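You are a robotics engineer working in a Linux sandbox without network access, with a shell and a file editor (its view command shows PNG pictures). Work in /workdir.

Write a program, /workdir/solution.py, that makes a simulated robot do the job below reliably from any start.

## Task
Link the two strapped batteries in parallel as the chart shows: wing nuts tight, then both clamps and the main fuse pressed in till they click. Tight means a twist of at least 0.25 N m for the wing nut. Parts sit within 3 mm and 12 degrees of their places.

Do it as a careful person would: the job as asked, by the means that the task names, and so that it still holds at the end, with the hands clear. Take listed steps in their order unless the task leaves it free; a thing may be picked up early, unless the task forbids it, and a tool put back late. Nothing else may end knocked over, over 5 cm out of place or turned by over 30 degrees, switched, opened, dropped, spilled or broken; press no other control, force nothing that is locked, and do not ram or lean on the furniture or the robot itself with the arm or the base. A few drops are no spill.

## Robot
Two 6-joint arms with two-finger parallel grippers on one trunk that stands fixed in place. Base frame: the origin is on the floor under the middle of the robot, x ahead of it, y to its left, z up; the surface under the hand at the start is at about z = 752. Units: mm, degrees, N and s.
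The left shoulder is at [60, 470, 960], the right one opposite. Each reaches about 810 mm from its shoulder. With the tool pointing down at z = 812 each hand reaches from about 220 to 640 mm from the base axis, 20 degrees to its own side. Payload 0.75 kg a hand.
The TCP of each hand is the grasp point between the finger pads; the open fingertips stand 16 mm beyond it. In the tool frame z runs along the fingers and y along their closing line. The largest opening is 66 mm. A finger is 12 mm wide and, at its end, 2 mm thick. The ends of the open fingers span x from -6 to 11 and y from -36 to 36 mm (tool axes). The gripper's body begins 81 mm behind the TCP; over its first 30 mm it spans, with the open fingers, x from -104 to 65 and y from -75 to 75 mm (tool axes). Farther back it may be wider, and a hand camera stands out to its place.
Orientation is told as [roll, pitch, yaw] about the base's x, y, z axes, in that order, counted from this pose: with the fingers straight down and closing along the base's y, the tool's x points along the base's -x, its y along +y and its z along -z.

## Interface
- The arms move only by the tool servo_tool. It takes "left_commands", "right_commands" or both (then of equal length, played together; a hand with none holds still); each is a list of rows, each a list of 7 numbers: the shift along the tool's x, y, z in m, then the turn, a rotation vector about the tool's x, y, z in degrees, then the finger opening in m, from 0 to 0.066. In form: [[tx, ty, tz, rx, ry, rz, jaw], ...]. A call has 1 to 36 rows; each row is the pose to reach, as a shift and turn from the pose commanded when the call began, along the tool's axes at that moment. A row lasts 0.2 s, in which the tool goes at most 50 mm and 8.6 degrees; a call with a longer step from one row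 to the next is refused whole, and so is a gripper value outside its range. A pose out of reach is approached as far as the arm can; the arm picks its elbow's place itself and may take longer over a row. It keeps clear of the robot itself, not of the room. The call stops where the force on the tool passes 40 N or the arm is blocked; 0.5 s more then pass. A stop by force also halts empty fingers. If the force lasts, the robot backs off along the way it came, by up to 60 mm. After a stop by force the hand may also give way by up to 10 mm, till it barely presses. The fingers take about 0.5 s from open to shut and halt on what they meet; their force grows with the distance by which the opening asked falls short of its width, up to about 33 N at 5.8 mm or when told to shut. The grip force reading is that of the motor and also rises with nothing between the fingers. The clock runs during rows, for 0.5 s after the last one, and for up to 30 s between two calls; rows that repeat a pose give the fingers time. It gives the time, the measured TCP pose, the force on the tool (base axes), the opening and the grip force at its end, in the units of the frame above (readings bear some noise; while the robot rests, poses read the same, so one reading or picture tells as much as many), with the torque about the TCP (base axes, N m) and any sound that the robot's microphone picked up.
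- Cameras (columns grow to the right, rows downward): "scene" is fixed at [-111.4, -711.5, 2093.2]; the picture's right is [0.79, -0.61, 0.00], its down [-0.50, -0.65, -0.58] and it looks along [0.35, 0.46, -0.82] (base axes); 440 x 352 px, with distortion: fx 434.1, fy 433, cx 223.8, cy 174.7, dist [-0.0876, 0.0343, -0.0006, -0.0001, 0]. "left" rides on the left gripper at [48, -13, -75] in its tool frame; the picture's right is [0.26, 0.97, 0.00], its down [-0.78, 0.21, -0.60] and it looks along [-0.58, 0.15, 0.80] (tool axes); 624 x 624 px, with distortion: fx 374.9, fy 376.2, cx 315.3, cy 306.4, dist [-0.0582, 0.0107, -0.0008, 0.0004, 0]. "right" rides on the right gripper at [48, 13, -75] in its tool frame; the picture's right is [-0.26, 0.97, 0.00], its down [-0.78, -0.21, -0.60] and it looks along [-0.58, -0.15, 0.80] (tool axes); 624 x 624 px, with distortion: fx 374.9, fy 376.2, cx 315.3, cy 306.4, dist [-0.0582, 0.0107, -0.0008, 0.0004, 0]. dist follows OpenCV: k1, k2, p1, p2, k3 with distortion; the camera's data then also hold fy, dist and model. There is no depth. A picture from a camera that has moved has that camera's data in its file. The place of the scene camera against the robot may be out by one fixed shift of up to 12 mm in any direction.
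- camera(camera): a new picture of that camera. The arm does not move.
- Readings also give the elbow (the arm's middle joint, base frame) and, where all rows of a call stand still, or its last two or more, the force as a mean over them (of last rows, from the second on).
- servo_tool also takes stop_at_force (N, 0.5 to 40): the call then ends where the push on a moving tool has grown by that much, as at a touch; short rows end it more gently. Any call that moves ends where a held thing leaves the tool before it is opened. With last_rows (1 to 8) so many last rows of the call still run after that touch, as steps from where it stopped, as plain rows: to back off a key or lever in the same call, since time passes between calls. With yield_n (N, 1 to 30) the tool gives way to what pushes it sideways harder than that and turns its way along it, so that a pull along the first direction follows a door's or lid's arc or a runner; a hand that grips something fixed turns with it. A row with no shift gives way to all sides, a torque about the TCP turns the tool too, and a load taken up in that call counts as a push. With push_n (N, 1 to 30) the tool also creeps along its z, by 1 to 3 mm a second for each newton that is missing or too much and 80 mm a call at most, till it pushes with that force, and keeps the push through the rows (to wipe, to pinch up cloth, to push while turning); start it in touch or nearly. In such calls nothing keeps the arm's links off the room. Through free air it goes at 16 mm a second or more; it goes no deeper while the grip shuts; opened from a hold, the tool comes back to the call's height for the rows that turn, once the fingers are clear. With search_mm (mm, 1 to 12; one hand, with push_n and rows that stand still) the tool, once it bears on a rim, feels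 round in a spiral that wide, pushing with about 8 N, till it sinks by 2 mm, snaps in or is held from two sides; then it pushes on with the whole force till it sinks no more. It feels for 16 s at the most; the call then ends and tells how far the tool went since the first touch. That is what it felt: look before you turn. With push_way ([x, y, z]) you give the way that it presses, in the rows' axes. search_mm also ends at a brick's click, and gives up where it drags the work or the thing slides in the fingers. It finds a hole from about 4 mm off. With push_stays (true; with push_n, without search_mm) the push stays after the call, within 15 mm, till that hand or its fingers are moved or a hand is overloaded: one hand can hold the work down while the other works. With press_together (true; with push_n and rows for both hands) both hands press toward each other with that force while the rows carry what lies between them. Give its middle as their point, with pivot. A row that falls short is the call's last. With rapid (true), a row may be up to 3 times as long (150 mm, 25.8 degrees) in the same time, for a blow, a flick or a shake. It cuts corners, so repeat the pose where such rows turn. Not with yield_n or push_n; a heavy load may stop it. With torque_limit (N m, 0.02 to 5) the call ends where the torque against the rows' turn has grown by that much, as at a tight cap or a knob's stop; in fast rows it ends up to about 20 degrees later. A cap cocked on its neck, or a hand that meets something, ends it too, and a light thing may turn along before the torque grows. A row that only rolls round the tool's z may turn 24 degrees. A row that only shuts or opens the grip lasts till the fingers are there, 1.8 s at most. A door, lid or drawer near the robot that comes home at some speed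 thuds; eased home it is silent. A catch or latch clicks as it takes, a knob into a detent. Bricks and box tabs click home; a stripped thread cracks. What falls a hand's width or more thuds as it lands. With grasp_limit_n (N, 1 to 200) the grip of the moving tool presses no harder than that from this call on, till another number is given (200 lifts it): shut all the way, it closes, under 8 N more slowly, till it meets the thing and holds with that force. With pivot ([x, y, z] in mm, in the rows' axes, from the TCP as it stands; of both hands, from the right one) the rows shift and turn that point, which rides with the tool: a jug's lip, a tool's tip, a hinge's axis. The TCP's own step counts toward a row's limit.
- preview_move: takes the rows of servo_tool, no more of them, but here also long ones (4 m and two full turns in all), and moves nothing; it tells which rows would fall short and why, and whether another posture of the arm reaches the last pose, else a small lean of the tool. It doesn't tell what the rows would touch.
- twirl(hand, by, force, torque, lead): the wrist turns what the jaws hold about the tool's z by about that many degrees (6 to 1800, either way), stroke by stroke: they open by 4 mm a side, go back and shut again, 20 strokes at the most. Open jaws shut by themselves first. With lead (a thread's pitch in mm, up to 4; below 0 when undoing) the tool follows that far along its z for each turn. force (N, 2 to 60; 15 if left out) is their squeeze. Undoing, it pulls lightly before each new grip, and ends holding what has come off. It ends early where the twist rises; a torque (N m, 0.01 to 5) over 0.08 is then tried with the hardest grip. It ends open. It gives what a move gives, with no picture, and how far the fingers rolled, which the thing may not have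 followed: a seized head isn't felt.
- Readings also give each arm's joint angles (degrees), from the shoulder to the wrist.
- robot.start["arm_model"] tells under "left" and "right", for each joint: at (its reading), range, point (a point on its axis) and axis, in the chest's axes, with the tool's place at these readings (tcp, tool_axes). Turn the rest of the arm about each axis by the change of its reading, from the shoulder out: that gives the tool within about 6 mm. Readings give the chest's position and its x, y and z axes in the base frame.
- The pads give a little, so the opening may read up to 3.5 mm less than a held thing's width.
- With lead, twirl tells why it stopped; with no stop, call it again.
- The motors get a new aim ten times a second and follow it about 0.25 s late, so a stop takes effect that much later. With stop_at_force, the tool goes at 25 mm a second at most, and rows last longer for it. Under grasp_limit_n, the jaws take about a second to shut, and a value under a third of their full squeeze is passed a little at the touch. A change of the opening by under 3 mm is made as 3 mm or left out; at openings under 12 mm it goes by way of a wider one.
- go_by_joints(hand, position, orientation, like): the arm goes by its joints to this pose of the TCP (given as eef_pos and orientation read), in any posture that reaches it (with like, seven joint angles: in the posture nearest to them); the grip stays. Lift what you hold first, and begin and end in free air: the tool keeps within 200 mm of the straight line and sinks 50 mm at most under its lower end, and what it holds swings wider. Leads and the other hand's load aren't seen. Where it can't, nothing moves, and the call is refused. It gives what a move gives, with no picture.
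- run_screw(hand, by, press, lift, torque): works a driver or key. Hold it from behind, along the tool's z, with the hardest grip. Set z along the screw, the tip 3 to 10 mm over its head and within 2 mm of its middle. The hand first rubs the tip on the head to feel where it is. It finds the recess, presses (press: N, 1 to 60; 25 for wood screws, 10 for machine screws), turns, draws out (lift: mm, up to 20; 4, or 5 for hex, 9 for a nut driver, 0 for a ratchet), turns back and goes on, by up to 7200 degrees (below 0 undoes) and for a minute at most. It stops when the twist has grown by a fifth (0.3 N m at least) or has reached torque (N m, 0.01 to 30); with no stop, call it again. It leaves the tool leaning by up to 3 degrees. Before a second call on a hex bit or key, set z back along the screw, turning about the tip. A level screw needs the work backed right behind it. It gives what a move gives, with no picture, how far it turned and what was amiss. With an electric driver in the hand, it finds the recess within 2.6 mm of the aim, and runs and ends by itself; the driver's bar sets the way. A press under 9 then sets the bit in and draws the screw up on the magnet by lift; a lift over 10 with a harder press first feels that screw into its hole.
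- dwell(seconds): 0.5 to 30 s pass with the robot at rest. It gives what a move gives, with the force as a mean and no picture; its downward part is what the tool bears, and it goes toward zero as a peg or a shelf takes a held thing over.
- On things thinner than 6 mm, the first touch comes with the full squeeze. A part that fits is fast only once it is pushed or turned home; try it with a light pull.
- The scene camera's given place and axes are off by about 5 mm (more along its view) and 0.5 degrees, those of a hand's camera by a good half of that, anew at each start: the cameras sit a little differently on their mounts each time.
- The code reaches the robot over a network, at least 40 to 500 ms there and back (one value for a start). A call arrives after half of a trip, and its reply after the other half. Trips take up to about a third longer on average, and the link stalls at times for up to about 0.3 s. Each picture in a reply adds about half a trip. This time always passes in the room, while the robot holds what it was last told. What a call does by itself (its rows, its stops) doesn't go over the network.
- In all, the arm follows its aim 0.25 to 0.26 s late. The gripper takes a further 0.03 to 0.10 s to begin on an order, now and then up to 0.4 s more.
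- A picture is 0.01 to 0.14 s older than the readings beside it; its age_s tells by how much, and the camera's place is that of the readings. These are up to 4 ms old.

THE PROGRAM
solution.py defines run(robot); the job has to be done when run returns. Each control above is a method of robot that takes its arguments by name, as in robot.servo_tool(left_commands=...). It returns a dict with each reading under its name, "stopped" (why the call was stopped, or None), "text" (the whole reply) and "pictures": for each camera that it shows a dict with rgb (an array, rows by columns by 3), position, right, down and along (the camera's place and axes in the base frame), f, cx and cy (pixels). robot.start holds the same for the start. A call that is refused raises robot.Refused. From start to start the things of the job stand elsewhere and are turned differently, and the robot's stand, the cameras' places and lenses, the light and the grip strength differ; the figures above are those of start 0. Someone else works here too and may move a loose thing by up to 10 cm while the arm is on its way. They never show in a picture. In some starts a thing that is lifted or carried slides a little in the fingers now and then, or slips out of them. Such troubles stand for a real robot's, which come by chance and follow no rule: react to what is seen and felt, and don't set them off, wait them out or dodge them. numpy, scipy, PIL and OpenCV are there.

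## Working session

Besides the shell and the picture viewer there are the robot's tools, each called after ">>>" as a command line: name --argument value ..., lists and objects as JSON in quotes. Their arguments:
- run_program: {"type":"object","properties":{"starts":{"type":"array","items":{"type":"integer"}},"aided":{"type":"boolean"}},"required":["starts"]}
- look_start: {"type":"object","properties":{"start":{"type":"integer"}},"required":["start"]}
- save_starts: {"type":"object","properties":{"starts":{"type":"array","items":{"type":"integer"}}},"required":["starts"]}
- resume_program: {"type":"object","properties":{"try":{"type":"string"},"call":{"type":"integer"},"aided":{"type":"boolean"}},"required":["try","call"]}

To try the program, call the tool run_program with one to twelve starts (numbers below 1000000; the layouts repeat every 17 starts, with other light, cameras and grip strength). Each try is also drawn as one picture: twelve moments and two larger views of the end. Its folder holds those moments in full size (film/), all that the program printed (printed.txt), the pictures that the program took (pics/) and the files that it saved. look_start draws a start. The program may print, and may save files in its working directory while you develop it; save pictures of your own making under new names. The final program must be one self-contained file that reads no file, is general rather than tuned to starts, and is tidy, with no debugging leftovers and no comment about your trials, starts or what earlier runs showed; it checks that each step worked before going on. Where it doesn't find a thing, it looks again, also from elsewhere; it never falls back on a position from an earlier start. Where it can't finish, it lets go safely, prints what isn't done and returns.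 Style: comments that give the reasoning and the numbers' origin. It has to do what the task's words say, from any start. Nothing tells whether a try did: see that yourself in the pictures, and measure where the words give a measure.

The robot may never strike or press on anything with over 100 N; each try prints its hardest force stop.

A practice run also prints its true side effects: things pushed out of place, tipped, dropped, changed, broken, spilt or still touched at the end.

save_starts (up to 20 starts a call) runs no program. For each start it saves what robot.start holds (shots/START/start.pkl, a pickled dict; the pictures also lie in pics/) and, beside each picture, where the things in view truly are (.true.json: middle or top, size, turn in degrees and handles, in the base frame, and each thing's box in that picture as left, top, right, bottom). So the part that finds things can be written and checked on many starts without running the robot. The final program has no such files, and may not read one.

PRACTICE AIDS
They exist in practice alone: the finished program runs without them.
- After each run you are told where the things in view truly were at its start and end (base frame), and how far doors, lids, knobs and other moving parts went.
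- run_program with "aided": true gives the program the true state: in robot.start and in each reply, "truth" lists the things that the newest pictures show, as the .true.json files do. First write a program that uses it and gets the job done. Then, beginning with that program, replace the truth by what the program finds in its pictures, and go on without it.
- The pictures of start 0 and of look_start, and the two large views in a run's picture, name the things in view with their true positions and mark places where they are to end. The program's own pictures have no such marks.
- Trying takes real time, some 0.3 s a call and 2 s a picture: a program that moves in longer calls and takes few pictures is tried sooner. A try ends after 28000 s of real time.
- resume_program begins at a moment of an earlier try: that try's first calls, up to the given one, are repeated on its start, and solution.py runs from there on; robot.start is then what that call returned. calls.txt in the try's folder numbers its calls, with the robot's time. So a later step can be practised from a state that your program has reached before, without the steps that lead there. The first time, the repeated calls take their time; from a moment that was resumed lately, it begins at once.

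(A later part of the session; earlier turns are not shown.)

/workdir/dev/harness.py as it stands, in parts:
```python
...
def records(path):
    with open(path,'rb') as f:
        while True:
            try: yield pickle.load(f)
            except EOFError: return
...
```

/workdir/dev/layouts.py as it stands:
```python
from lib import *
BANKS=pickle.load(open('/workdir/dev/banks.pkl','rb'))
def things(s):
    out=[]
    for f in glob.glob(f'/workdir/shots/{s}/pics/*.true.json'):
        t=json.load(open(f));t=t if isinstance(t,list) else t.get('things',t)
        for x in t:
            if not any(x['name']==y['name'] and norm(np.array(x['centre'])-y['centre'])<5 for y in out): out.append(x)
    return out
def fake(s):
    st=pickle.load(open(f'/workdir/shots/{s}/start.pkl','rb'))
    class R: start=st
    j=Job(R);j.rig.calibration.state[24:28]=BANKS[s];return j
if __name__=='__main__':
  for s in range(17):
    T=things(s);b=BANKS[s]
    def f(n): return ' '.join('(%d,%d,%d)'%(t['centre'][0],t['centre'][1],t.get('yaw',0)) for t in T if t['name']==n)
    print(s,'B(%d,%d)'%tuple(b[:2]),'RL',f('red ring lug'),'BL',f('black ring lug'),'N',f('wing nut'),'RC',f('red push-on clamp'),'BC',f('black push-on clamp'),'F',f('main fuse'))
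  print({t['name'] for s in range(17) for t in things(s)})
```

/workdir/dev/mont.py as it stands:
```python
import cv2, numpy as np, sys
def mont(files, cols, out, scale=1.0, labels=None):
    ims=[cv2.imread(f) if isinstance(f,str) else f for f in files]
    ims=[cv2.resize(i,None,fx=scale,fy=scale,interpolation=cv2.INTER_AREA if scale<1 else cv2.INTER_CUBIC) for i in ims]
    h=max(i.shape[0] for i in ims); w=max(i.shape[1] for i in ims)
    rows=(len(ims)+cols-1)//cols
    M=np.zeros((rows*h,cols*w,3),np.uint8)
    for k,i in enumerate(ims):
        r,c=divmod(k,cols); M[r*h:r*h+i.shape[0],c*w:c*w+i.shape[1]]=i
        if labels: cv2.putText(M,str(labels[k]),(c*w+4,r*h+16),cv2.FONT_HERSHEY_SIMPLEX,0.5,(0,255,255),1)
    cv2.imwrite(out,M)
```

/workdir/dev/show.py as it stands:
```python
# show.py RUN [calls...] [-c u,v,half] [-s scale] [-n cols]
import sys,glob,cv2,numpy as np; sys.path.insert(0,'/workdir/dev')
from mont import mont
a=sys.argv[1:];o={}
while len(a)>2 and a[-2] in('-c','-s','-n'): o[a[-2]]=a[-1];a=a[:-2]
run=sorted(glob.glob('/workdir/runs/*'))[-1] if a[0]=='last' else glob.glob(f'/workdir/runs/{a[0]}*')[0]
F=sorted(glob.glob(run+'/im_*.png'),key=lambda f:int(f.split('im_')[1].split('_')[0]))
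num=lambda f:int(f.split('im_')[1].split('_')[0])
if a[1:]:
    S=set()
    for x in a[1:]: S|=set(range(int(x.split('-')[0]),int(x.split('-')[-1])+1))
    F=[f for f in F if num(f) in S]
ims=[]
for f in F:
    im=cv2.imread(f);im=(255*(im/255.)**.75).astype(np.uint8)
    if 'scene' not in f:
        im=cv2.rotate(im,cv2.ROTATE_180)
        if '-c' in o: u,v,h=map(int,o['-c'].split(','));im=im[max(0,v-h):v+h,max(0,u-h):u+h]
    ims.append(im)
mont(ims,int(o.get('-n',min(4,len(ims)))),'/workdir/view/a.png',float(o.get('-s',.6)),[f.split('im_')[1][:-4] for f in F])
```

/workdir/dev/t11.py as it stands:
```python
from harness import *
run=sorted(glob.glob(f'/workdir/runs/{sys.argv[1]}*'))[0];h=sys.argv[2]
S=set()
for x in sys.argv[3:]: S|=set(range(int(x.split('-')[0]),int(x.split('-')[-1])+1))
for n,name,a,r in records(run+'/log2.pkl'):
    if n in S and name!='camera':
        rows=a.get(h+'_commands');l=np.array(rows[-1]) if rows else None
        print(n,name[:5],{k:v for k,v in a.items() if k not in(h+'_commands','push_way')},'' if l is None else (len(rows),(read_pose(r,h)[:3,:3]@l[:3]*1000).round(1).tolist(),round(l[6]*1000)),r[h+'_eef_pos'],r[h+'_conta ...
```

```bash
cd /workdir; cut -c1-200 runs/046_start14/out.txt | awk '{$1=$1};1' | tail -n +171 | grep -v 'poke poke\|sweep sweep' | head -90; python dev/show.py 046_start14 175 178 181 184 187 202 205 211 217 226 235 238 -s 0.55 -n 4
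```

```text
[690 t1024] < servo_tool stopped in row 6 (left hand): the force on the tool changed by as much as was asked; the commanded pose now lies on the row's line, as far along as the tool got
[695 t1031] < servo_tool stopped in row 6 (left hand): the force on the tool changed by as much as was asked; the commanded pose now lies on the row's line, as far along as the tool got
[697 t1035] wrench [-50, 50] a 93.76 from -26.24 to 3.76
[703 t1043] shut 32.3 [ 1.56 1.1 1.14 0.13 0.16 -0.16] [ 1.9 -2.3 2.2] [0.07 0.01 0.31]
[704 t1046] swung 33.8 [ 1.35 -1. 1.54 0.29 -0.7 0.16] [ 1.3 -3.2 -1.1] [ 0.22 -0.34 0.58]
[709 t1051] gain 22.01
[709 t1051] wrench [-50, 50] a 115.78 from -4.22 to 25.78
[715 t1058] shut 31.9 [ 0.13 0.98 0.7 -0.38 0.11 0.19] [ 7.5 -5.1 -0.1] [-0.05 -0.01 0.35]
[716 t1062] swung 35.7 [ 1.31 -2.5 1.7 -0.82 -0.11 1.27] [ 5.6 -5.4 0.5] [ 0.04 -0.22 0.59]
[721 t1067] gain 2.54
[722 t1070] == the nut on the left + stud
[725 t1073] scan wing nut [(0.6, array([608., 296.])), (0.6, array([485., 418.])), (0.21, array([304., 322.])), (0.18, array([222., 354.]))]
[728 t1079] again wing nut 15 [(0.75, array([ 1.2, -1.5, 0.3, 0. , 0.1, 4.3]))]
[731 t1082] take 0.76 136.01 [ 0.38 -0.1 0.44 0.12 0.15 0.07]
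[732 t1084] at grasp [-0.81 -0.33 0.4 0.12 -0.2 -0.04] [ 8.1 32.9 101.5 -5.6 47.6 117.4] [ 0.7 -0.7 1.1]
[736 t1087] held 0.73 112 [-0.46 0.53 -0.86 -0. -0.49 0.18] 36.9
[740 t1096] held 0.84 127 [ 0.04 -0.07 -0.09 0.28 -0.05 -0.87] 36.9
[740 t1096] near 0.67 157 [-0.14 0. 0.3 ]
[747 t1104] held 0.82 126 [ 1.71 0.17 -0.18 -0.72 5.97 0.69] 36.9
[747 t1104] lowered wing nut {} [ 2.58 -1.98 12.71] [ 2.67 4.23 -0.97] [-0.3 0.7 7.2]
[748 t1104] < servo_tool the left tool went since the first touch: [-2.1, 2.4, -2.0] | stopped in row 10 (left hand): it sank and bears again, or is held from two sides; the commanded pose is now th
[750 t1119] held 0.83 130 [ 0.92 -0. -0.28 -0.11 -2.96 0.79] 36.9
[750 t1119] lowered wing nut {'search_mm': 5} [-0.21 0.51 10.88] [ 0.97 0.58 -0.89] [-0.5 1.5 -0.3]
[750 t1119] engage from a 75.77
[758 t1129] nut 0.85 149 [ 0.11 -0.44 -0.34] h 10.82 a 106.35 true (105, 944.0, 0)
[762 t1134] fork [ 0.62 -0.2 -0.74 0.17 0.85 0.49]
[813 t1220] < servo_tool stopped in row 6 (left hand): the torque grew by the amount asked; the commanded pose is now the measured one
[813 t1222] stopped 12 [ 43.7 7.7 100.3 -4.5 74.8 1.3] [ 0.04 0.06 -0.01] 25.5
[814 t1223] back [ 43.7 7.7 100.3 -4.5 74.7 36.6] [ 0.03 0.1 -0.06]
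[815 t1223] < servo_tool stopped in row 13 (left hand): the torque grew by the amount asked; the commanded pose is now the measured one
[815 t1226] tight stopped in row 13 (left hand): the torque grew by the amount asked; the commanded pose is now the measured one [ 43.5 7.7 100.3 -4.2 74.8 -14.3] [-0.01 0.02 -0.04] [-0.7 1.3 -1
[820 t1230] nut 0.75 144 [-0.37 0.4 1.19] h 4.01 a 138.39 true (137, 937.0, 0)
[821 t1233] == the red clamp
[824 t1236] scan red clamp [(0.74, array([ 700., -373.])), (0.38, array([ 680., -372.]))]
[827 t1241] again red clamp 15 [(0.96, array([-4.6, 0.4, 3.7, -0.1, 0.4, -0.3]))]
[830 t1245] take 0.94 95.28 [-0.5 0.5 -0.07 -0.1 -0.07 -0.01]
[834 t1249] at grasp [-0.39 0.1 -0.56 -0.13 -0.22 -0.09] [11.2 58.5 54. -9.2 44.3 20.9] [-5. -1. 0.7]
[838 t1253] held 0.86 80 [ 0.52 0.47 0.1 -0.12 -0.51 0.38] 31.2
[842 t1263] held 0.66 60 [ -2.68 -0.03 0.74 0.61 -10.38 0.88] 31.2
[842 t1263] near 0.69 118 [ 0.26 -0.1 -0.22]
[849 t1271] held 0.73 66 [-0.49 -0. 0.38 -0.26 -1.22 -0.6 ] 31.2
[849 t1271] lowered red clamp {} [-0.11 -1.43 5.4 ] [ 0.9 -0.06 0.3 ] [4.2 2.5 7.4]
[850 t1274] press 16 [-0.07 -0.22 -0.97] [ 3.6 2.5 14.3] [397.66 13.21 955.06] 31.2
[851 t1274] < servo_tool heard: snap
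[851 t1276] press 23 [-0.07 -0.22 -0.97] [ 4.5 2.8 24. ] [397.78 12.3 953.05] 31.2
[852 t1279] eased [-4. -7.3 3.6] [398.14 13.01 952.81]
[857 t1283] clamp True 0.73 [-0.54 -2.52 4.78 0.48 0.16 0.12]
[858 t1287] == the black clamp
[861 t1290] scan black clamp [(0.96, array([627., 620.])), (0.51, array([579., 506.])), (0.42, array([555., 509.])), (0.25, array([594., 614.]))]
[864 t1296] again black clamp 15 [(0.87, array([-1.3, 0.1, 2.1, 0. , -0. , -0.5]))]
[867 t1299] take 0.89 81.28 [ 0.07 0.06 -0.43 0.05 -0.45 -0.13]
[869 t1301] at grasp [-0.64 0.63 -0.62 -0.22 0.51 -0.17] [-16.2 49.7 69.8 5.1 46.5 -31.9] [-6.6 -1.7 1.8]
[873 t1305] held 0.83 67 [ 0.47 -0.19 -0.65 -0.38 -0.13 -0.13] 31.2
[877 t1315] held 0.46 37 [-0.07 0.59 -1.2 -2.78 -9.28 -2.08] 31.2
[877 t1315] held 0.78 62 [ -5.54 0.2 2.7 -0.12 -16.8 -1.96] 31.2
[877 t1315] near 0.49 68 [0.48 1.49 0.23]
[883 t1322] held 0.81 64 [-0.49 -0.23 0.05 0.59 -1.23 0.66] 31.2
[883 t1322] lowered black clamp {} [ 2.28 -2.37 19.2 ] [-2.01 -0.5 -0.75] [ 4. -1.1 9.4]
[884 t1322] < servo_tool the left tool went since the first touch: [-2.0, 3.5, -16.0] | stopped in row 10 (left hand): it sank and bears again, or is held from two sides; the commanded pose is now t
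[886 t1329] held 0.78 62 [ 1.17 -0.22 -0.68 0.63 3.33 -0.77] 31.2
[886 t1329] lowered black clamp {'search_mm': 5} [0.71 1.88 4.29] [ 0.49 -1.28 0.21] [-0.6 0.8 2.2]
[887 t1332] press 16 [-0.17 0.05 -0.99] [ 2.3 -1.1 16.1] [548.43 211.36 953.67] 31.2
[888 t1332] < servo_tool heard: snap
[888 t1334] press 23 [-0.17 0.05 -0.99] [ 2.3 0.3 25. ] [548.08 211.65 951.96] 31.2
[889 t1337] eased [-3. 2.4 1.3] [549.34 211.09 951.32]
[894 t1341] clamp True 0.82 [0.4 1.35 2.54 0.53 1.2 0.53]
[895 t1345] == the fuse
[898 t1348] scan fuse holder [(0.69, array([ 675., -202.])), (0.43, array([ 666., -205.])), (0.17, array([ 653., -187.])), (0.13, array([ 621., -184.]))]
[901 t1354] again fuse holder 15 [(0.64, array([ 0.1, -1.6, -0.1, -0.5, 0.4, -0.3])), (0.13, array([ 6.5, -2.2, -2.5, -2.5, -3.5, 5.4]))]
[905 t1361] scan fuse [(0.62, array([579., 529.])), (0.32, array([692., 398.])), (0.25, array([692., 453.])), (0.24, array([585., 516.]))]
[908 t1366] again fuse 15 [(0.72, array([-3.6, -1.4, 3.5, 0. , 0.1, -0.6]))]
[911 t1369] take 0.75 83.53 [-0.25 -0.25 1.37 0.09 0.61 0.08]
[913 t1371] at grasp [ 0.02 0.29 0.04 -0.05 -0.1 -0.06] [ -4.9 48. 71.4 -5.5 63.2 -15.6] [0.1 0.7 1.5]
[917 t1375] held 0.69 64 [-0.14 0.13 -1.56 -0. 0.17 -0.25] 20.5
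[920 t1383] held 0.75 70 [ 0.22 -0.04 -0.27 -0. 0.37 -0.15] 20.5
[923 t1390] laid [ 1.71 2.16 -0.61 -0.16 -0.25 0.47] [-0.5 1.9 1.2]
[930 t1402] again fuse 15 [(0.71, array([ 1.8, 2.9, -2.1, -0. , 0.2, -179.7]))]
[933 t1405] take 0.81 87.04 [-0.22 -0.26 0.91 -0.17 -0. 0.17]
[935 t1408] at grasp [-0.43 0.32 0.7 0.23 -0.06 0.15] [ 53.7 41.7 53.6 21.2 60.9 -45.5] [6.6 7.4 0.9]
[939 t1411] held 0.74 62 [-1.31 0.32 0.77 0.06 -0.14 0.11] 20.5
[939 t1411] seat [-38.96 0. 175.73]
[943 t1420] held 0.78 65 [-0.06 -0.12 0.18 0.11 0.1 0.19] 20.5
[943 t1420] holder 0.51 55.6 [0.11 0.98 1.2 0.09 0.88 0.32]
[950 t1427] held 0.75 62 [-0.05 0.01 0.12 -0.08 -0.14 -0.14] 20.5
[950 t1427] lowered fuse {} [0.71 0.15 7.68] [ 1.09 -0.7 -0.03] [-14.3 -5.4 9.3]
[951 t1427] < servo_tool the right tool went since the first touch: [-0.4, 0.5, -6.3] | heard: snap | stopped in row 10 (right hand): it sank and bears again, or is held from two sides; the commande
[953 t1440] held 0.68 55 [-0.27 -0.14 0.22 0.43 1.21 0.72] 20.5
[953 t1440] lowered fuse {'search_mm': 5} [0.23 1.47 2.02] [ 1.33 -2.21 -0.13] [-0.1 -0.3 -1.9]
[954 t1442] eased [ 1.5 -0.2 2.4] [ 670.31 -204.52 788.85]
[959 t1447] fuse True 0.71 [ 0.43 1.09 1.33 1.28 -0.01 -0.12]
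```

View /workdir/view/a.png

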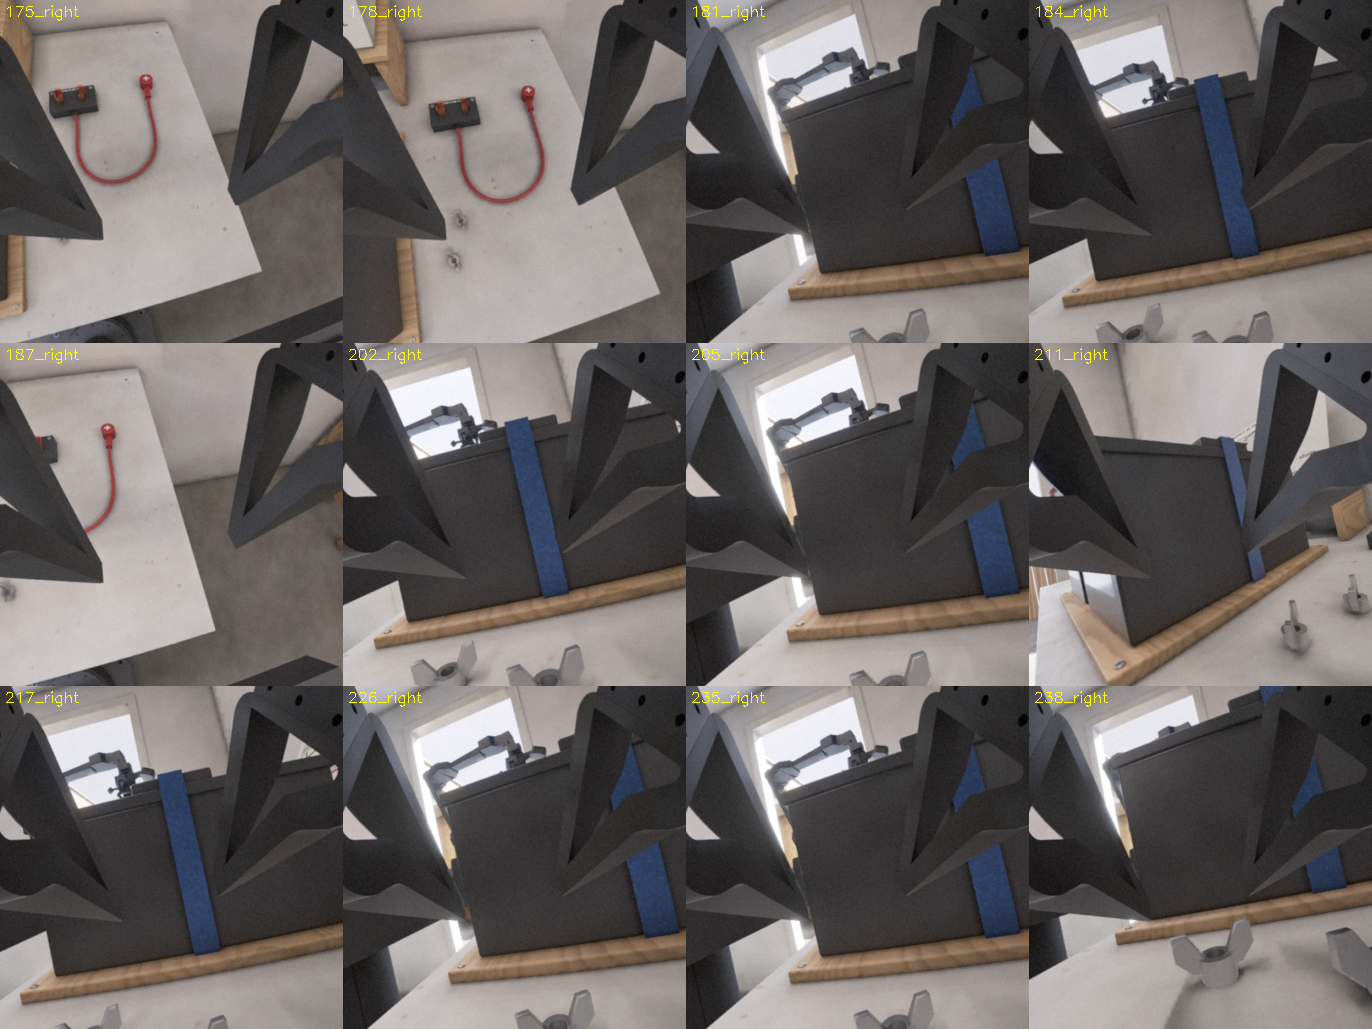

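```bash
cd /workdir; cut -c1-190 runs/046_start2/out.txt | awk '{$1=$1};1' | sed -n '6,200p' | grep -v 'poke poke\|sweep sweep\| near \| held ' | head -90
```

```text
[39 t60] == the red link on the right + stud
[42 t63] scan red lug [(0.71, array([ 359., -383.])), (0.61, array([ 408., -577.])), (0.34, array([ 655., -385.])), (-0.08, array([ 568., -570.]))]
[45 t71] again red lug 15 [(0.69, array([ 0.5, -2.4, 0.9, -0.5, -1. , -2.2])), (0.28, array([-9.8, 5.7, 0.3, -0. , -0.3, -7.1]))]
[48 t76] take 0.67 78.7 [ 0.22 -0.14 0.5 -0.1 -0.28 0.02]
[49 t78] at grasp [-0.03 0.46 0.11 -0.24 0.11 0.32] [ -14.7 25.7 120.2 -1.2 34.3 -149.7] [-1.8 -0.7 5.9]
[57 t92] ring [-2.66 0.7 23.4 ] [-0.84 -0.24 -0.1 ] [ 50.9 11.1 94.9 -0.1 70.4 -61.7] 448.85
[61 t97] ring [-0.53 -0.76 8.44] [-0.1 0.19 0.32] [ 50.1 11.6 97.3 0.9 66.9 -63.3] 440.57
[66 t103] ring left 0.75 88.9 [ 0.13 -0.01 2.16]
[67 t108] == the red link on the left + stud
[70 t114] second 0.8 94.68 [ 0.57 0.53 0.95 3.47 -1.07 0.67]
[73 t118] take 0.73 86.15 [ 0.08 -0.45 -1.03 0.98 -0.68 -0.11]
[77 t123] at grasp [ 0.98 0.09 1.62 -0.49 0.39 0.22] [ 55.8 39.5 53.7 9.9 80.4 -64.5] [1.6 2. 6.5]
[84 t130] ring [-0.91 -0.71 19.69] [ 0.86 0.46 -0. ] [ 57.6 32.3 63.3 12. 74.6 -54.2] 544.37
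[89 t137] ring [-0.86 -0.79 6.01] [ 0.66 -0.84 0.14] [ 57.5 31.9 66.5 12. 70.9 -55. ] 536.96
[94 t142] ring left 0.74 86.88 [ 0.14 -0.3 1.49]
[95 t147] == the black link on the left - stud
[98 t150] scan black lug [(0.71, array([299., 428.])), (0.71, array([331., 229.])), (0.45, array([607., 617.])), (0.43, array([636., 164.]))]
[101 t156] scan black lug [(0.89, array([298., 430.])), (0.82, array([331., 230.])), (0.31, array([615., 223.])), (-0.1, array([488., 425.]))]
[104 t162] scan black lug [(0.79, array([332., 226.])), (0.61, array([299., 427.])), (0.4, array([675., 719.])), (0.19, array([493., 446.]))]
[107 t168] scan black lug [(0.21, array([615., 232.])), (0.11, array([715., 273.])), (-0.15, array([506., 457.])), (-0.18, array([559., 473.]))]
[110 t173] scan black lug [(0.35, array([697., 158.])), (0.28, array([481., 421.])), (0.27, array([604., 223.])), (-0.02, array([639., 296.]))]
[113 t179] scan black lug [(0.63, array([331., 231.])), (0.25, array([590., 225.])), (0.17, array([599., 339.])), (0.08, array([476., 313.]))]
[116 t185] scan black lug [(0.69, array([299., 428.])), (0.66, array([332., 229.])), (0.49, array([637., 163.])), (0.35, array([588., 316.]))]
[119 t192] again black lug 15 [(0.72, array([2.7, 0.5, 0.5, 0.4, 1.2, 0.7]))]
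[122 t197] take 0.66 76.68 [ 0.07 0.74 -0.22 -0.08 0.11 -0.2 ]
[126 t202] at grasp [ 2.11 3.97 1.48 -1.54 3.81 -4.47] [ -23.2 28.4 146. 81.9 45.1 -146.8] [-2.2 1.1 12.6]
[126 t202] not taken 29.4
[131 t208] again black lug 15 [(0.31, array([ 0.1, 0.5, 0.7, 1.6, 0.1, -0.2]))]
[131 t208] again black lug 130 [(0.31, array([ 0.1, 0.5, 0.7, 1.6, 0.1, -0.2])), (-0.49, array([ 44.7, -109.5, 7.4, 1.2, 0.7, -46.7]))]
[134 t216] scan black lug [(0.88, array([298., 430.])), (0.81, array([331., 231.])), (0.26, array([483., 431.])), (0.02, array([474., 374.]))]
[137 t223] again black lug 15 [(0.54, array([ 5.3, -2.4, 2.6, 1.8, -1. , 0.1]))]
[140 t227] take 0.66 77.79 [-0.91 1.55 0.79 -0.08 -0.1 0.21]
[141 t230] at grasp [-0.53 -0.26 0.67 -0.42 -0.2 0.06] [ -22.5 28.8 150.7 95.5 45.2 -159.4] [-5.2 0. 12. ]
[149 t244] ring [ 1.15 2.32 20.56] [-8.97 -3.07 0.17] [ 31.9 51.2 44.9 48.9 40.7 -55.6] 579.8
[156 t252] ring [-0.17 -0.23 5.34] [-9.18 -3.29 0.18] [ 32.2 51.7 47. 51.3 38.5 -58.7] 576.4
[161 t258] ring left 0.64 55.2 [-0.26 1.05 2.81]
[162 t262] == the black link on the right - stud
[165 t267] second 0.31 35.18 [28.7 -3.1 1.12 -0.78 -0.4 1.3 ]
[168 t271] second 0.31 25.36 [-22.35 7.29 -1.19 -4.15 1.63 -15.67]
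[171 t275] second 0.46 30.1 [-30.86 15.7 3.86 3.67 -4.64 -22.67]
[174 t279] take 0.57 67.07 [ 4.68 7.07 -4.07 -0.21 0.95 0.29]
[178 t284] at grasp [ 0.7 -0.19 -0.17 0.44 -0.18 -0.35] [34.7 31.4 73. -4.8 43.1 3.8] [-2.8 -0.3 -0.3]
[185 t292] ring [-1.46 0.17 20.22] [-0.25 -0.06 -0.27] [ 24.6 41.9 50.4 18.3 62.2 -43. ] 569.66
[190 t298] ring [-0.02 0.07 11.24] [-6.84 3.72 0.68] [ 24.4 42.5 51.7 19.2 60.6 -44.5] 567.14
[197 t307] ring [ 0.15 0.19 12.04] [-6.89 3.56 0.18] [ 22.8 37.7 63.3 28.7 49.5 -53.2] 542.74
[201 t314] ring [-0.29 0.96 12.02] [-4.62 2.96 0.18] [ 21.2 35.1 71.9 42.7 42. -66.6] 520.75
[208 t323] ring [-0.04 0.24 10.65] [-5.9 1.06 0.13] [ 20.2 33.9 77.7 55.4 37.8 -79.7] 504.69
[213 t328] ring left 0.65 75.6 [-0.45 0.27 2.51]
[214 t332] == the nut on the right - stud
[217 t335] scan wing nut [(0.75, array([ 278., -342.])), (0.7, array([ 419., -412.])), (0.18, array([ 284., -281.])), (0.05, array([ 529., -387.]))]
[220 t342] again wing nut 15 [(0.78, array([ 2.3, -1.7, 0.8, -0.1, -0.2, -0.7]))]
[223 t346] take 0.72 130.25 [ 0.2 -0.3 0.25 0.11 -0.15 -0.31]
[224 t348] at grasp [-0.38 -0.26 -0.48 0.06 0.3 0.07] [ 13.5 19.3 136.1 31.1 38.7 -144.8] [-0.1 0.9 1.3]
[239 t370] lowered wing nut {} [ 0.69 0.45 11.31] [-2.26 2.18 -1.02] [-2.8 -1.2 8.8]
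[239 t370] engage from a 76.04
[247 t382] nut 0.77 135 [ 0.43 -0.7 -0.61] h 10.41 a 105.07 true (106, 944.0, 0)
[418 t669] < servo_tool stopped in row 6 (right hand): the force on the tool changed by as much as was asked; the commanded pose now lies on the row's line, as far along as the tool got
[423 t678] < servo_tool stopped in row 6 (right hand): the force on the tool changed by as much as was asked; the commanded pose now lies on the row's line, as far along as the tool got
[425 t681] wrench [-50, 50] a 97.35 from -22.65 to 7.35
[430 t689] shut 32.4 [-0.8 2.08 0.46 0.22 -0.06 0.4 ] [-0.1 -1. 4.1] [0.12 0.09 0.4 ]
[431 t693] swung 34.0 [ 0.42 0.06 0.69 0.18 -0.24 0.78] [ 1.2 -2.9 1. ] [ 0.3 -0.05 0.7 ]
[436 t698] gain 18.57
[436 t698] wrench [-50, 50] a 115.95 from -4.05 to 25.95
[441 t706] shut 31.1 [-0.91 0.22 0.24 -0.07 -0.31 0.14] [ 0. -0.9 3.6] [-0.02 0.15 0.45]
[442 t710] swung 34.8 [ 1.55 -0.1 0.95 0.13 -0.09 0.41] [-1.2 -4.1 1.4] [ 0.31 -0.12 0.39]
[447 t715] gain 16.34
[447 t715] wrench [-50, 50] a 132.29 from 12.29 to 42.29
[452 t722] shut 31.6 [-0.11 -0.1 -0.01 0.07 0.03 0.19] [0.1 0.2 2.5] [ 0.17 -0.04 0.21]
[453 t726] swung 35.1 [-3.57 0.59 -0.36 -1.54 0.31 1.19] [-10.1 -10.5 2.6] [0.08 0.1 1.51]
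[456 t729] < servo_tool stopped in row 4 (right hand): the force on the tool passed its limit at 40 N (the readings are from after the stop); the commanded pose is now the measured one
[456 t730] Trouble with the nut on the right - stud: the right arm was stopped: stopped in row 4 (right hand): the force on the tool passed its limit at 40 N (the readings are from after the
[460 t737] == the nut on the right - stud
[463 t740] scan wing nut [(0.78, array([ 420., -411.])), (0.42, array([ 429., -406.])), (0.21, array([ 285., -284.])), (0.13, array([ 235., -340.]))]
[466 t746] again wing nut 15 [(0.66, array([ 1.2, -1.8, 0.7, -0.7, 0.3, -2.3])), (-0.04, array([ 2. , 10.9, 0.4, -1.6, -1. , 126.4]))]
[469 t750] take 0.79 142.63 [ 0.2 -0.19 0.01 -0.53 0.01 0.12]
[471 t753] at grasp [ 0.5 0.54 0.02 -0.12 -0.4 0.04] [ 23.3 26.4 120.9 -46.4 35.4 118.5] [ 0.9 -0.3 0.8]
[486 t775] lowered wing nut {} [ 2.2 0.08 19.85] [ 0.83 -1.74 -1.25] [3.6 1.1 9.1]
[487 t775] < servo_tool the right tool went since the first touch: [7.1, 3.5, -5.1]
[489 t794] lowered wing nut {'search_mm': 5} [ 2.85 -2.6 17.71] [-16.03 17.75 1.25] [ 4.4 1.4 11.4]
[500 t809] lowered wing nut {} [-4.47 5.03 15.26] [ 0.05 -0.02 1.09] [-7.6 -1.4 9.2]
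[501 t809] < servo_tool the right tool went since the first touch: [0.0, 1.8, -7.6]
[503 t828] lowered wing nut {'search_mm': 5} [-5.57 5.26 13.81] [-0.25 -1.11 2.13] [5. 5.3 7.6]
[514 t842] lowered wing nut {} [-3.86 3.84 16.62] [-7.35 9.22 -1.96] [-7.1 6.1 6.3]
[515 t842] < servo_tool the right tool went since the first touch: [5.1, -0.4, -6.9]
[517 t862] Trouble with the nut on the right - stud: the wing nut slipped out.
[525 t879] == the nut on the right - stud
[528 t882] scan wing nut [(0.32, array([ 418., -418.])), (0.19, array([ 230., -343.])), (0.17, array([ 285., -283.])), (0.13, array([ 463., -543.]))]
[531 t886] scan wing nut [(0.28, array([ 283., -282.])), (0.23, array([ 424., -415.])), (0.09, array([ 531., -387.])), (-0.01, array([ 475., -403.]))]
[534 t892] scan wing nut [(0.17, array([ 506., -391.])), (0.15, array([ 478., -403.])), (0.14, array([ 282., -284.])), (0.07, array([ 472., -409.]))]
[537 t896] scan wing nut [(0.38, array([ 612., -762.])), (0.26, array([ 611., -791.])), (0.14, array([ 536., -285.])), (0.02, array([ 540., -388.]))]
```

```bash
cd /workdir; python dev/show.py 046_start2 119 122 131 140 165 168 171 174 185 190 201 213 -s 0.55 -n 4; python dev/t11.py 046_start2 right 447-457
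```

```text
448 servo {} (1, [3.4, 2.0, 12.7], 52) [573.0, -184.5, 978.4] [-0.5, 0.9, -2.2] 51.8 
449 servo {} (3, [23.9, 22.5, -9.4], 52) [593.2, -163.5, 982.1] [-3.2, -3.0, 1.3] 51.8 
450 servo {} (4, [-5.1, 1.8, -32.2], 52) [591.1, -157.6, 957.0] [0.6, 0.5, 0.9] 51.8 
451 servo {} (1, [4.6, -8.0, -0.7], 52) [593.3, -161.5, 955.6] [0.6, 0.8, 0.7] 51.8 
452 servo {} (1, [0.0, -0.0, 0.0], 0) [593.2, -161.3, 955.3] [0.1, 0.2, 2.5] 31.6 
453 servo {} (15, [6.0, 4.8, 8.0], 0) [594.3, -160.1, 957.4] [-10.1, -10.5, 2.6] 35.1 
454 servo {} (1, [-0.0, 0.0, 0.0], 52) [593.2, -166.5, 957.5] [-23.0, -16.0, 7.4] 49.4 
455 servo {} (3, [5.9, -6.0, 40.5], 52) [593.8, -168.2, 959.1] [-7.2, -4.9, -10.2] 51.3 
456 servo {} (6, [-20.9, -26.3, -3.6], 52) [596.8, -172.0, 964.1] [-4.1, -2.8, 0.6] 52.1 stopped in row 4 (right hand): the force on the tool passed its limit at 40 N (the readings are from after the stop); the commanded pose is now the measured one
457 servo {} (1, [-0.0, -0.0, 0.0], 66) [597.1, -172.5, 961.1] [-4.7, -3.7, -0.6] 65.9 
```

View /workdir/view/a.png

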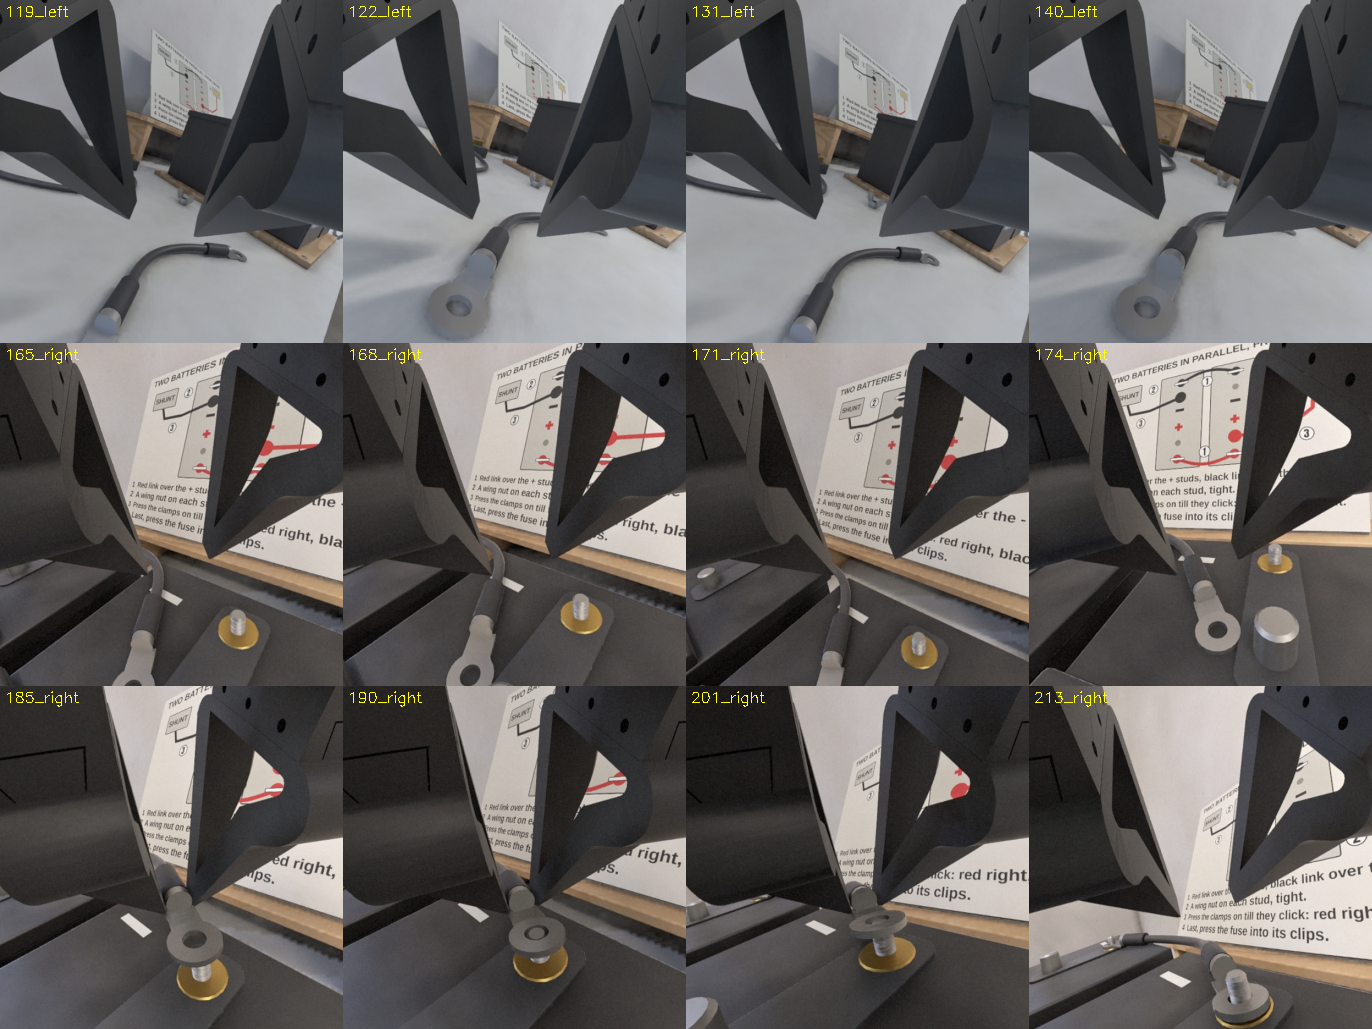

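```bash
cd /workdir; cat > dev/tl.py <<'E'
# tl.py RUN NAME calls : truth of things over calls
from harness import *
run=sorted(glob.glob(f'/workdir/runs/{sys.argv[1]}*'))[0];nm=sys.argv[2]
S=set()
for x in sys.argv[3:]: S|=set(range(int(x.split('-')[0]),int(x.split('-')[-1])+1))
for n,name,a,r in records(run+'/log2.pkl'):
    if n in S and name=='camera' and r.get('truth'):
        print(n,a['camera'][0],[(*[int(v) for v in t['centre']],t.get('yaw'),t.get('tilt')) for t in r['truth'] if nm in t['name']])
E
python dev/tl.py 046_start2 'black ring' 140-172; python dev/tl.py 046_start14 'red ring' 50-85;  cut -c1-190 runs/046_start15/out.txt | awk '{$1=$1};1' | sed -n '6,200p' | grep -v ' near ' | head -52
```

```text
140 l [(324, 412, 746, -53.0, 0), (350, 251, 746, 71.0, 0)]
145 l [(325, 413, 772, -53.0, 10), (351, 252, 752, 71.0, 13)]
149 l [(612, 5, 953, -70.0, 9), (573, -143, 936, 40.0, 17)]
156 l [(611, 2, 937, -70.0, 10), (568, -144, 932, 34.0, 11)]
161 l [(613, 1, 929, -70.0, 3), (567, -144, 927, 32.0, 0)]
165 r [(613, 1, 929, -70.0, 3), (567, -144, 927, 32.0, 0)]
168 r [(613, 1, 929, -70.0, 3), (567, -144, 927, 32.0, 0)]
171 r [(613, 1, 929, -70.0, 3), (567, -144, 927, 32.0, 0)]
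51 r [(332, -189, 746, -106.0, 0), (366, -349, 746, 130.0, 0)]
58 r [(334, -186, 751, -107.0, 10), (365, -346, 772, 128.0, 2)]
62 r [(374, 184, 931, -145.0, 11), (328, 40, 950, 110.0, 3)]
69 r [(376, 183, 929, -145.0, 6), (328, 40, 940, 109.0, 0)]
74 r [(378, 183, 927, -145.0, 5), (328, 39, 930, 108.0, 7)]
78 l [(378, 183, 927, -145.0, 5), (328, 39, 930, 108.0, 7)]
81 l [(378, 183, 927, -145.0, 5), (328, 39, 930, 108.0, 7)]
84 l [(378, 183, 927, -145.0, 5), (328, 39, 930, 108.0, 7)]
[39 t58] == the red link on the right + stud
[42 t61] scan red lug [(0.7, array([ 411., -403.])), (0.36, array([ 720., -234.])), (0.19, array([ 516., -280.])), (0.02, array([ 512., -297.]))]
[45 t68] again red lug 15 [(0.7, array([-0.6, 0.6, -0.2, 0.1, 0.3, -0.3])), (0.28, array([-5.8, 14.3, -2.3, -1.1, -0.3, 4.7]))]
[48 t72] take 0.72 85.44 [-0.21 -0.31 0.98 0.1 0.01 -0.11]
[52 t77] at grasp [-2.19 0.44 -0.04 -0.15 0.51 0.87] [ 4.6 29.5 115.4 23.3 48.5 -133. ] [-10.2 1.6 10.1]
[56 t81] held 0.72 61 [-2.29 1.27 -0.34 -1.36 0.52 -0.34] 12.8
[60 t90] held 0.79 68 [ 0.04 0.05 -0.59 -0.26 0.84 0.06] 12.8
[60 t90] ring [ 1.08 1.39 19.61] [-1.11 -0.25 -0.25] [ 49.4 36.5 56.8 16.8 78. -60.4] 559.41
[67 t98] held 0.79 68 [-0.36 0.03 -1.06 -0.14 2.77 -0.13] 12.8
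[67 t98] ring [-0.6 0.66 9.91] [-2.52 -1.01 0.19] [ 49.1 35.5 60.7 18.1 74.6 -62.3] 551.27
[72 t104] ring left 0.73 86.7 [0.26 0.35 0.59]
[73 t109] == the red link on the left + stud
[76 t115] second 0.8 95.37 [ 4.86 -1.98 1.23 2.71 -2.55 -1.83]
[79 t118] take 0.66 77.66 [-0.05 0.21 -0.08 0.18 -0.1 -0.33]
[80 t120] at grasp [-0.82 -0.72 -0.15 0.02 0.05 -0.27] [ 41.6 23.8 79.8 6.3 75.3 -88.6] [ 1. -0.1 1.6]
[84 t124] held 0.68 66 [-0.31 -0.87 -1.43 0.87 3.38 -1.49] 13.0
[87 t127] held 0.66 63 [ 0.1 -0.05 -0.31 -0.22 0.34 -0.02] 12.8
[87 t127] ring [-1.51 -2.88 21.48] [ 0.18 -0.05 -0.11] [ 42.6 17.2 86.1 9.9 73.6 -79.4] 481.23
[92 t133] held 0.66 64 [-0.14 0.11 0.1 1.34 0.11 0.13] 12.8
[92 t133] ring [-0.87 -0.34 5.67] [ 0.65 1.12 -0.29] [ 42.2 17.7 88.5 10.3 70.7 -80.2] 473.36
[97 t138] ring left 0.72 85.53 [0. 0.46 2.63]
[98 t143] == the black link on the left - stud
[101 t146] scan black lug [(0.68, array([329., 523.])), (-0.12, array([654., 385.])), (-0.18, array([583., 391.])), (-0.19, array([632., 598.]))]
[104 t153] again black lug 15 [(0.75, array([ 0.1, 0.1, 1.8, 1.1, -0.8, 0.6])), (0.6, array([ 3.7, -3.1, 1.3, 1. , -1. , 0.5]))]
[107 t157] take 0.77 90.19 [ 0.86 -1.15 -0.28 -0.25 0.24 0.14]
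[108 t159] at grasp [-0.01 0.03 0.18 -0.12 0.08 -0.06] [ -39.3 29.3 143.4 91.1 46.4 -164.5] [-2.3 0.3 4.5]
[112 t163] held 0.77 62 [-0.86 -0.73 -0.5 2.29 0.03 -2.67] 11.0
[116 t173] held 0.89 74 [-1.59 0.04 -1.86 0.99 5.59 -0.74] 10.8
[116 t173] ring [ 1.55 3.15 25.3 ] [-4.41 -0.55 0.03] [ 14.2 49.5 46.9 58.4 57.6 -75.9] 576.66
[121 t179] held 0.8 66 [ 0.16 -0.03 -0.48 0.29 0.12 0.06] 10.8
[121 t179] ring [ 0.68 -1.1 7.71] [-9.54 -3.66 -0.47] [ 13.7 48.8 54.9 69.9 53. -89.1] 562.58
[126 t185] ring left 0.73 76.12 [ 0.79 -0.13 3.46]
[127 t189] == the black link on the right - stud
[130 t194] second 0.28 33.2 [26.63 -4.44 0.78 7.26 0.59 -0.26]
[133 t198] second 0.25 29.68 [-16.62 13.57 -1.1 -0.59 0.59 0.86]
[136 t201] second 0.34 40.36 [68.52 2.62 -0.14 0.51 3.21 23.83]
[136 t201] Trouble with the black link on the right - stud: the free black lug was not picked up.
[139 t209] == the black link on the right - stud
[142 t214] second 0.28 32.77 [22.37 -6.46 2.46 1.12 0.74 5.67]
[145 t217] second 0.23 26.96 [-16.67 13.67 -2.02 -0.32 0.49 3.36]
[148 t221] second 0.34 40.67 [70.79 -3.81 -1.47 -0.39 3.39 20.88]
[148 t221] Trouble with the black link on the right - stud: the free black lug was not picked up.
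[151 t228] == the black link on the right - stud
[154 t233] second 0.37 36.24 [26.04 -5.45 -1.44 -5.77 5.7 16.17]
[157 t237] second 0.22 25.74 [-17.59 12.63 -0.94 -0.32 -1.79 -2.65]
[160 t240] second 0.34 39.71 [68.2 3.16 -0.55 0.68 3.94 21.82]
[160 t240] Trouble with the black link on the right - stud: the free black lug was not picked up.
[163 t248] Not done: the black link on the right - stud; the nut on the right - stud; the nut on the right + stud; the nut on the left - stud; the nut on the left + stud; the red clamp; the
[163 t248] real 226
```

```bash
cd /workdir; python dev/tl.py 046_start15 'black ring' 104-137; python dev/show.py 046_start15 116 121 126 130 133 136 -s 0.6 -n 3; cat dev/banks.py | head -20; python dev/layouts.py
```

```text
104 l [(349, 504, 746, -43.0, 0), (403, 350, 746, 81.0, 0)]
107 l [(349, 504, 746, -43.0, 0), (403, 350, 746, 81.0, 0)]
112 l [(348, 505, 772, -43.0, 3), (403, 352, 752, 82.0, 11)]
116 l [(662, 156, 956, -71.0, 4), (592, 64, 914, -6.0, 29)]
121 l [(661, 152, 940, -71.0, 10), (586, 65, 915, -7.0, 28)]
126 l [(660, 151, 932, -76.0, 2), (575, 67, 910, -8.0, 17)]
130 r [(660, 151, 932, -76.0, 2), (575, 67, 910, -8.0, 17)]
133 r [(660, 151, 932, -76.0, 2), (575, 67, 910, -8.0, 17)]
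136 r [(660, 151, 932, -76.0, 2), (575, 67, 910, -8.0, 17)]
from harness import *
def need(h,p,reach=600):
    d=p-shoulder(h)
    for t in range(0,80):
        z=aimed((0,0,0),heading(d),t)[:3,2]
        if norm(d-z*215.7)<reach: return t
    return 99
if __name__=='__main__':
  out={}
  for i in range(17):
    d=pickle.load(open(f'shots/{i}/start.pkl','rb'))
    class R: start=d
    rig=Rig(R);c=rig.calibration;c.state[26]=922;c.covariance[26,26]=1
    for a in(rig.left,rig.right):
        v=View(d['pictures'][a.hand],c,a.hand,a.read,a.joints,a.opening)
        red,yellow=v.colour_masks();n,_,st,ce=cv2.connectedComponentsWithStats(yellow.astype(np.uint8));best=None
        for (l,t,w,h,ar),cc in zip(st[1:],ce[1:]):
            if ar>50 and red[max(0,t-8):t+h+8,max(0,l-8):l+w+8].mean()>.15:
                p=v.on_level(cc,922)[0];m=v.bank_match(inv(v.camera)@upright(p+[135,-100*a.side,0]))
                if best is None or m.count>best.count: best=m
0 B(418,73) RL (266,-259,-95) (331,-409,141) BL (315,541,-69) (296,379,55) N (365,-215,-33) (363,-319,14) (411,356,-22) (363,401,5) RC (630,-429,174) BC (607,566,5) F (583,501,-3)
1 B(471,22) RL (307,-295,-101) (355,-451,135) BL (295,517,-57) (308,354,67) N (542,-240,10) (416,-371,12) (437,287,-30) (450,444,-19) RC (644,-511,-173) BC  F (636,436,1)
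2 B(453,-74) RL (364,-407,-104) (404,-566,132) BL (324,412,-53) (350,251,71) N (431,-415,30) (289,-345,38) (482,190,-2) (409,189,-13) RC (634,-577,-180) BC (620,457,-8) F (568,318,-5)
3 B(473,-78) RL (303,-359,-119) (299,-522,116) BL (354,440,-64) (349,277,60) N (435,-404,-18) (482,-343,18) (402,182,-1) (317,214,18) RC (674,-619,-176) BC (648,418,3) F (608,357,4)
4 B(508,59) RL (371,-254,-123) (357,-417,113) BL (352,489,-61) (354,325,63) N (472,-232,-17) (533,-205,19) (462,331,15) (433,444,-8) RC (708,-445,-174) BC (702,568,5) F (626,444,3)
5 B(424,63) RL (274,-265,-111) (293,-427,125) BL (296,502,-71) (272,341,53) N (396,-261,7) (449,-179,-19) (343,395,19) (381,432,0) RC (601,-466,-178) BC (583,578,1) F (584,501,-2)
6 B(423,71) RL (298,-217,-125) (277,-379,111) BL (313,536,-81) (260,381,43) N (478,-213,28) (377,-204,51) (352,398,-22) (495,429,25) RC (653,-460,173) BC (585,598,-8) F (575,496,11)
7 B(419,71) RL (271,-277,-107) (302,-438,129) BL (258,510,-53) (282,349,71) N (353,-237,-18) (341,-288,-15) (340,327,-13) (486,455,15) RC (620,-440,178) BC (621,562,1) F (566,501,3)
8 B(462,119) RL (321,-178,-128) (294,-339,108) BL (321,599,-68) (305,437,56) N (492,-154,-34) (350,-274,39) (392,384,-20) (455,451,27) RC (652,-398,-178) BC (643,611,6) F (626,544,-6)
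9 B(414,68) RL (283,-250,-123) (269,-413,113) BL (273,515,-67) (260,352,57) N (346,-251,5) (464,-189,-18) (371,344,14) (419,396,-8) RC (607,-436,-176) BC (597,587,-3) F (560,477,4)
10 B(456,108) RL (366,-228,-102) (410,-386,134) BL (319,562,-49) (354,402,75) N (310,-131,24) (518,-154,48) (453,360,18) (426,440,-4) RC (666,-359,-172) BC (623,625,3) F (553,397,15)
11 B(468,-83) RL (316,-365,-113) (331,-527,123) BL (391,412,-86) (326,262,39) N (436,-362,-28) (532,-468,22) (290,196,-27) (348,169,45) RC (676,-544,174) BC (619,450,6) F (608,349,1)
12 B(470,22) RL (298,-245,-109) (324,-406,127) BL (324,440,-58) (336,277,66) N (529,-317,6) (490,-239,-19) (433,329,26) (533,439,-20) RC (677,-481,-175) BC (616,487,-2) F (564,285,5)
13 B(472,19) RL (296,-269,-120) (291,-432,116) BL (362,480,-77) (321,322,47) N (524,-259,31) (547,-357,3) (390,362,-6) (466,295,-19) RC (646,-478,-179) BC (651,551,0) F (656,441,5)
14 B(465,101) RL (332,-189,-106) (366,-349,130) BL (311,579,-52) (340,418,72) N (389,-151,22) (450,-172,13) (480,425,22) RC (686,-364,174) BC (606,629,-6) F 
15 B(522,71) RL (384,-225,-115) (393,-388,121) BL (349,504,-43) (403,350,81) N (491,-220,-6) (481,-293,47) (603,326,10) (480,374,47) RC (723,-402,-174) BC  F (654,485,-31)
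16 B(402,-21) RL (290,-340,-120) (284,-503,115) BL (337,461,-77) (294,304,47) N (379,-304,-31) (295,-418,30) (428,278,-14) (397,334,-5) RC (621,-500,180) BC  F (588,402,28)
{'wing nut', 'red ring lug', 'black link', 'black ring lug', 'red push-on clamp', 'main fuse', 'black push-on clamp', 'red link', 'black feed', 'fuse rest'}
```

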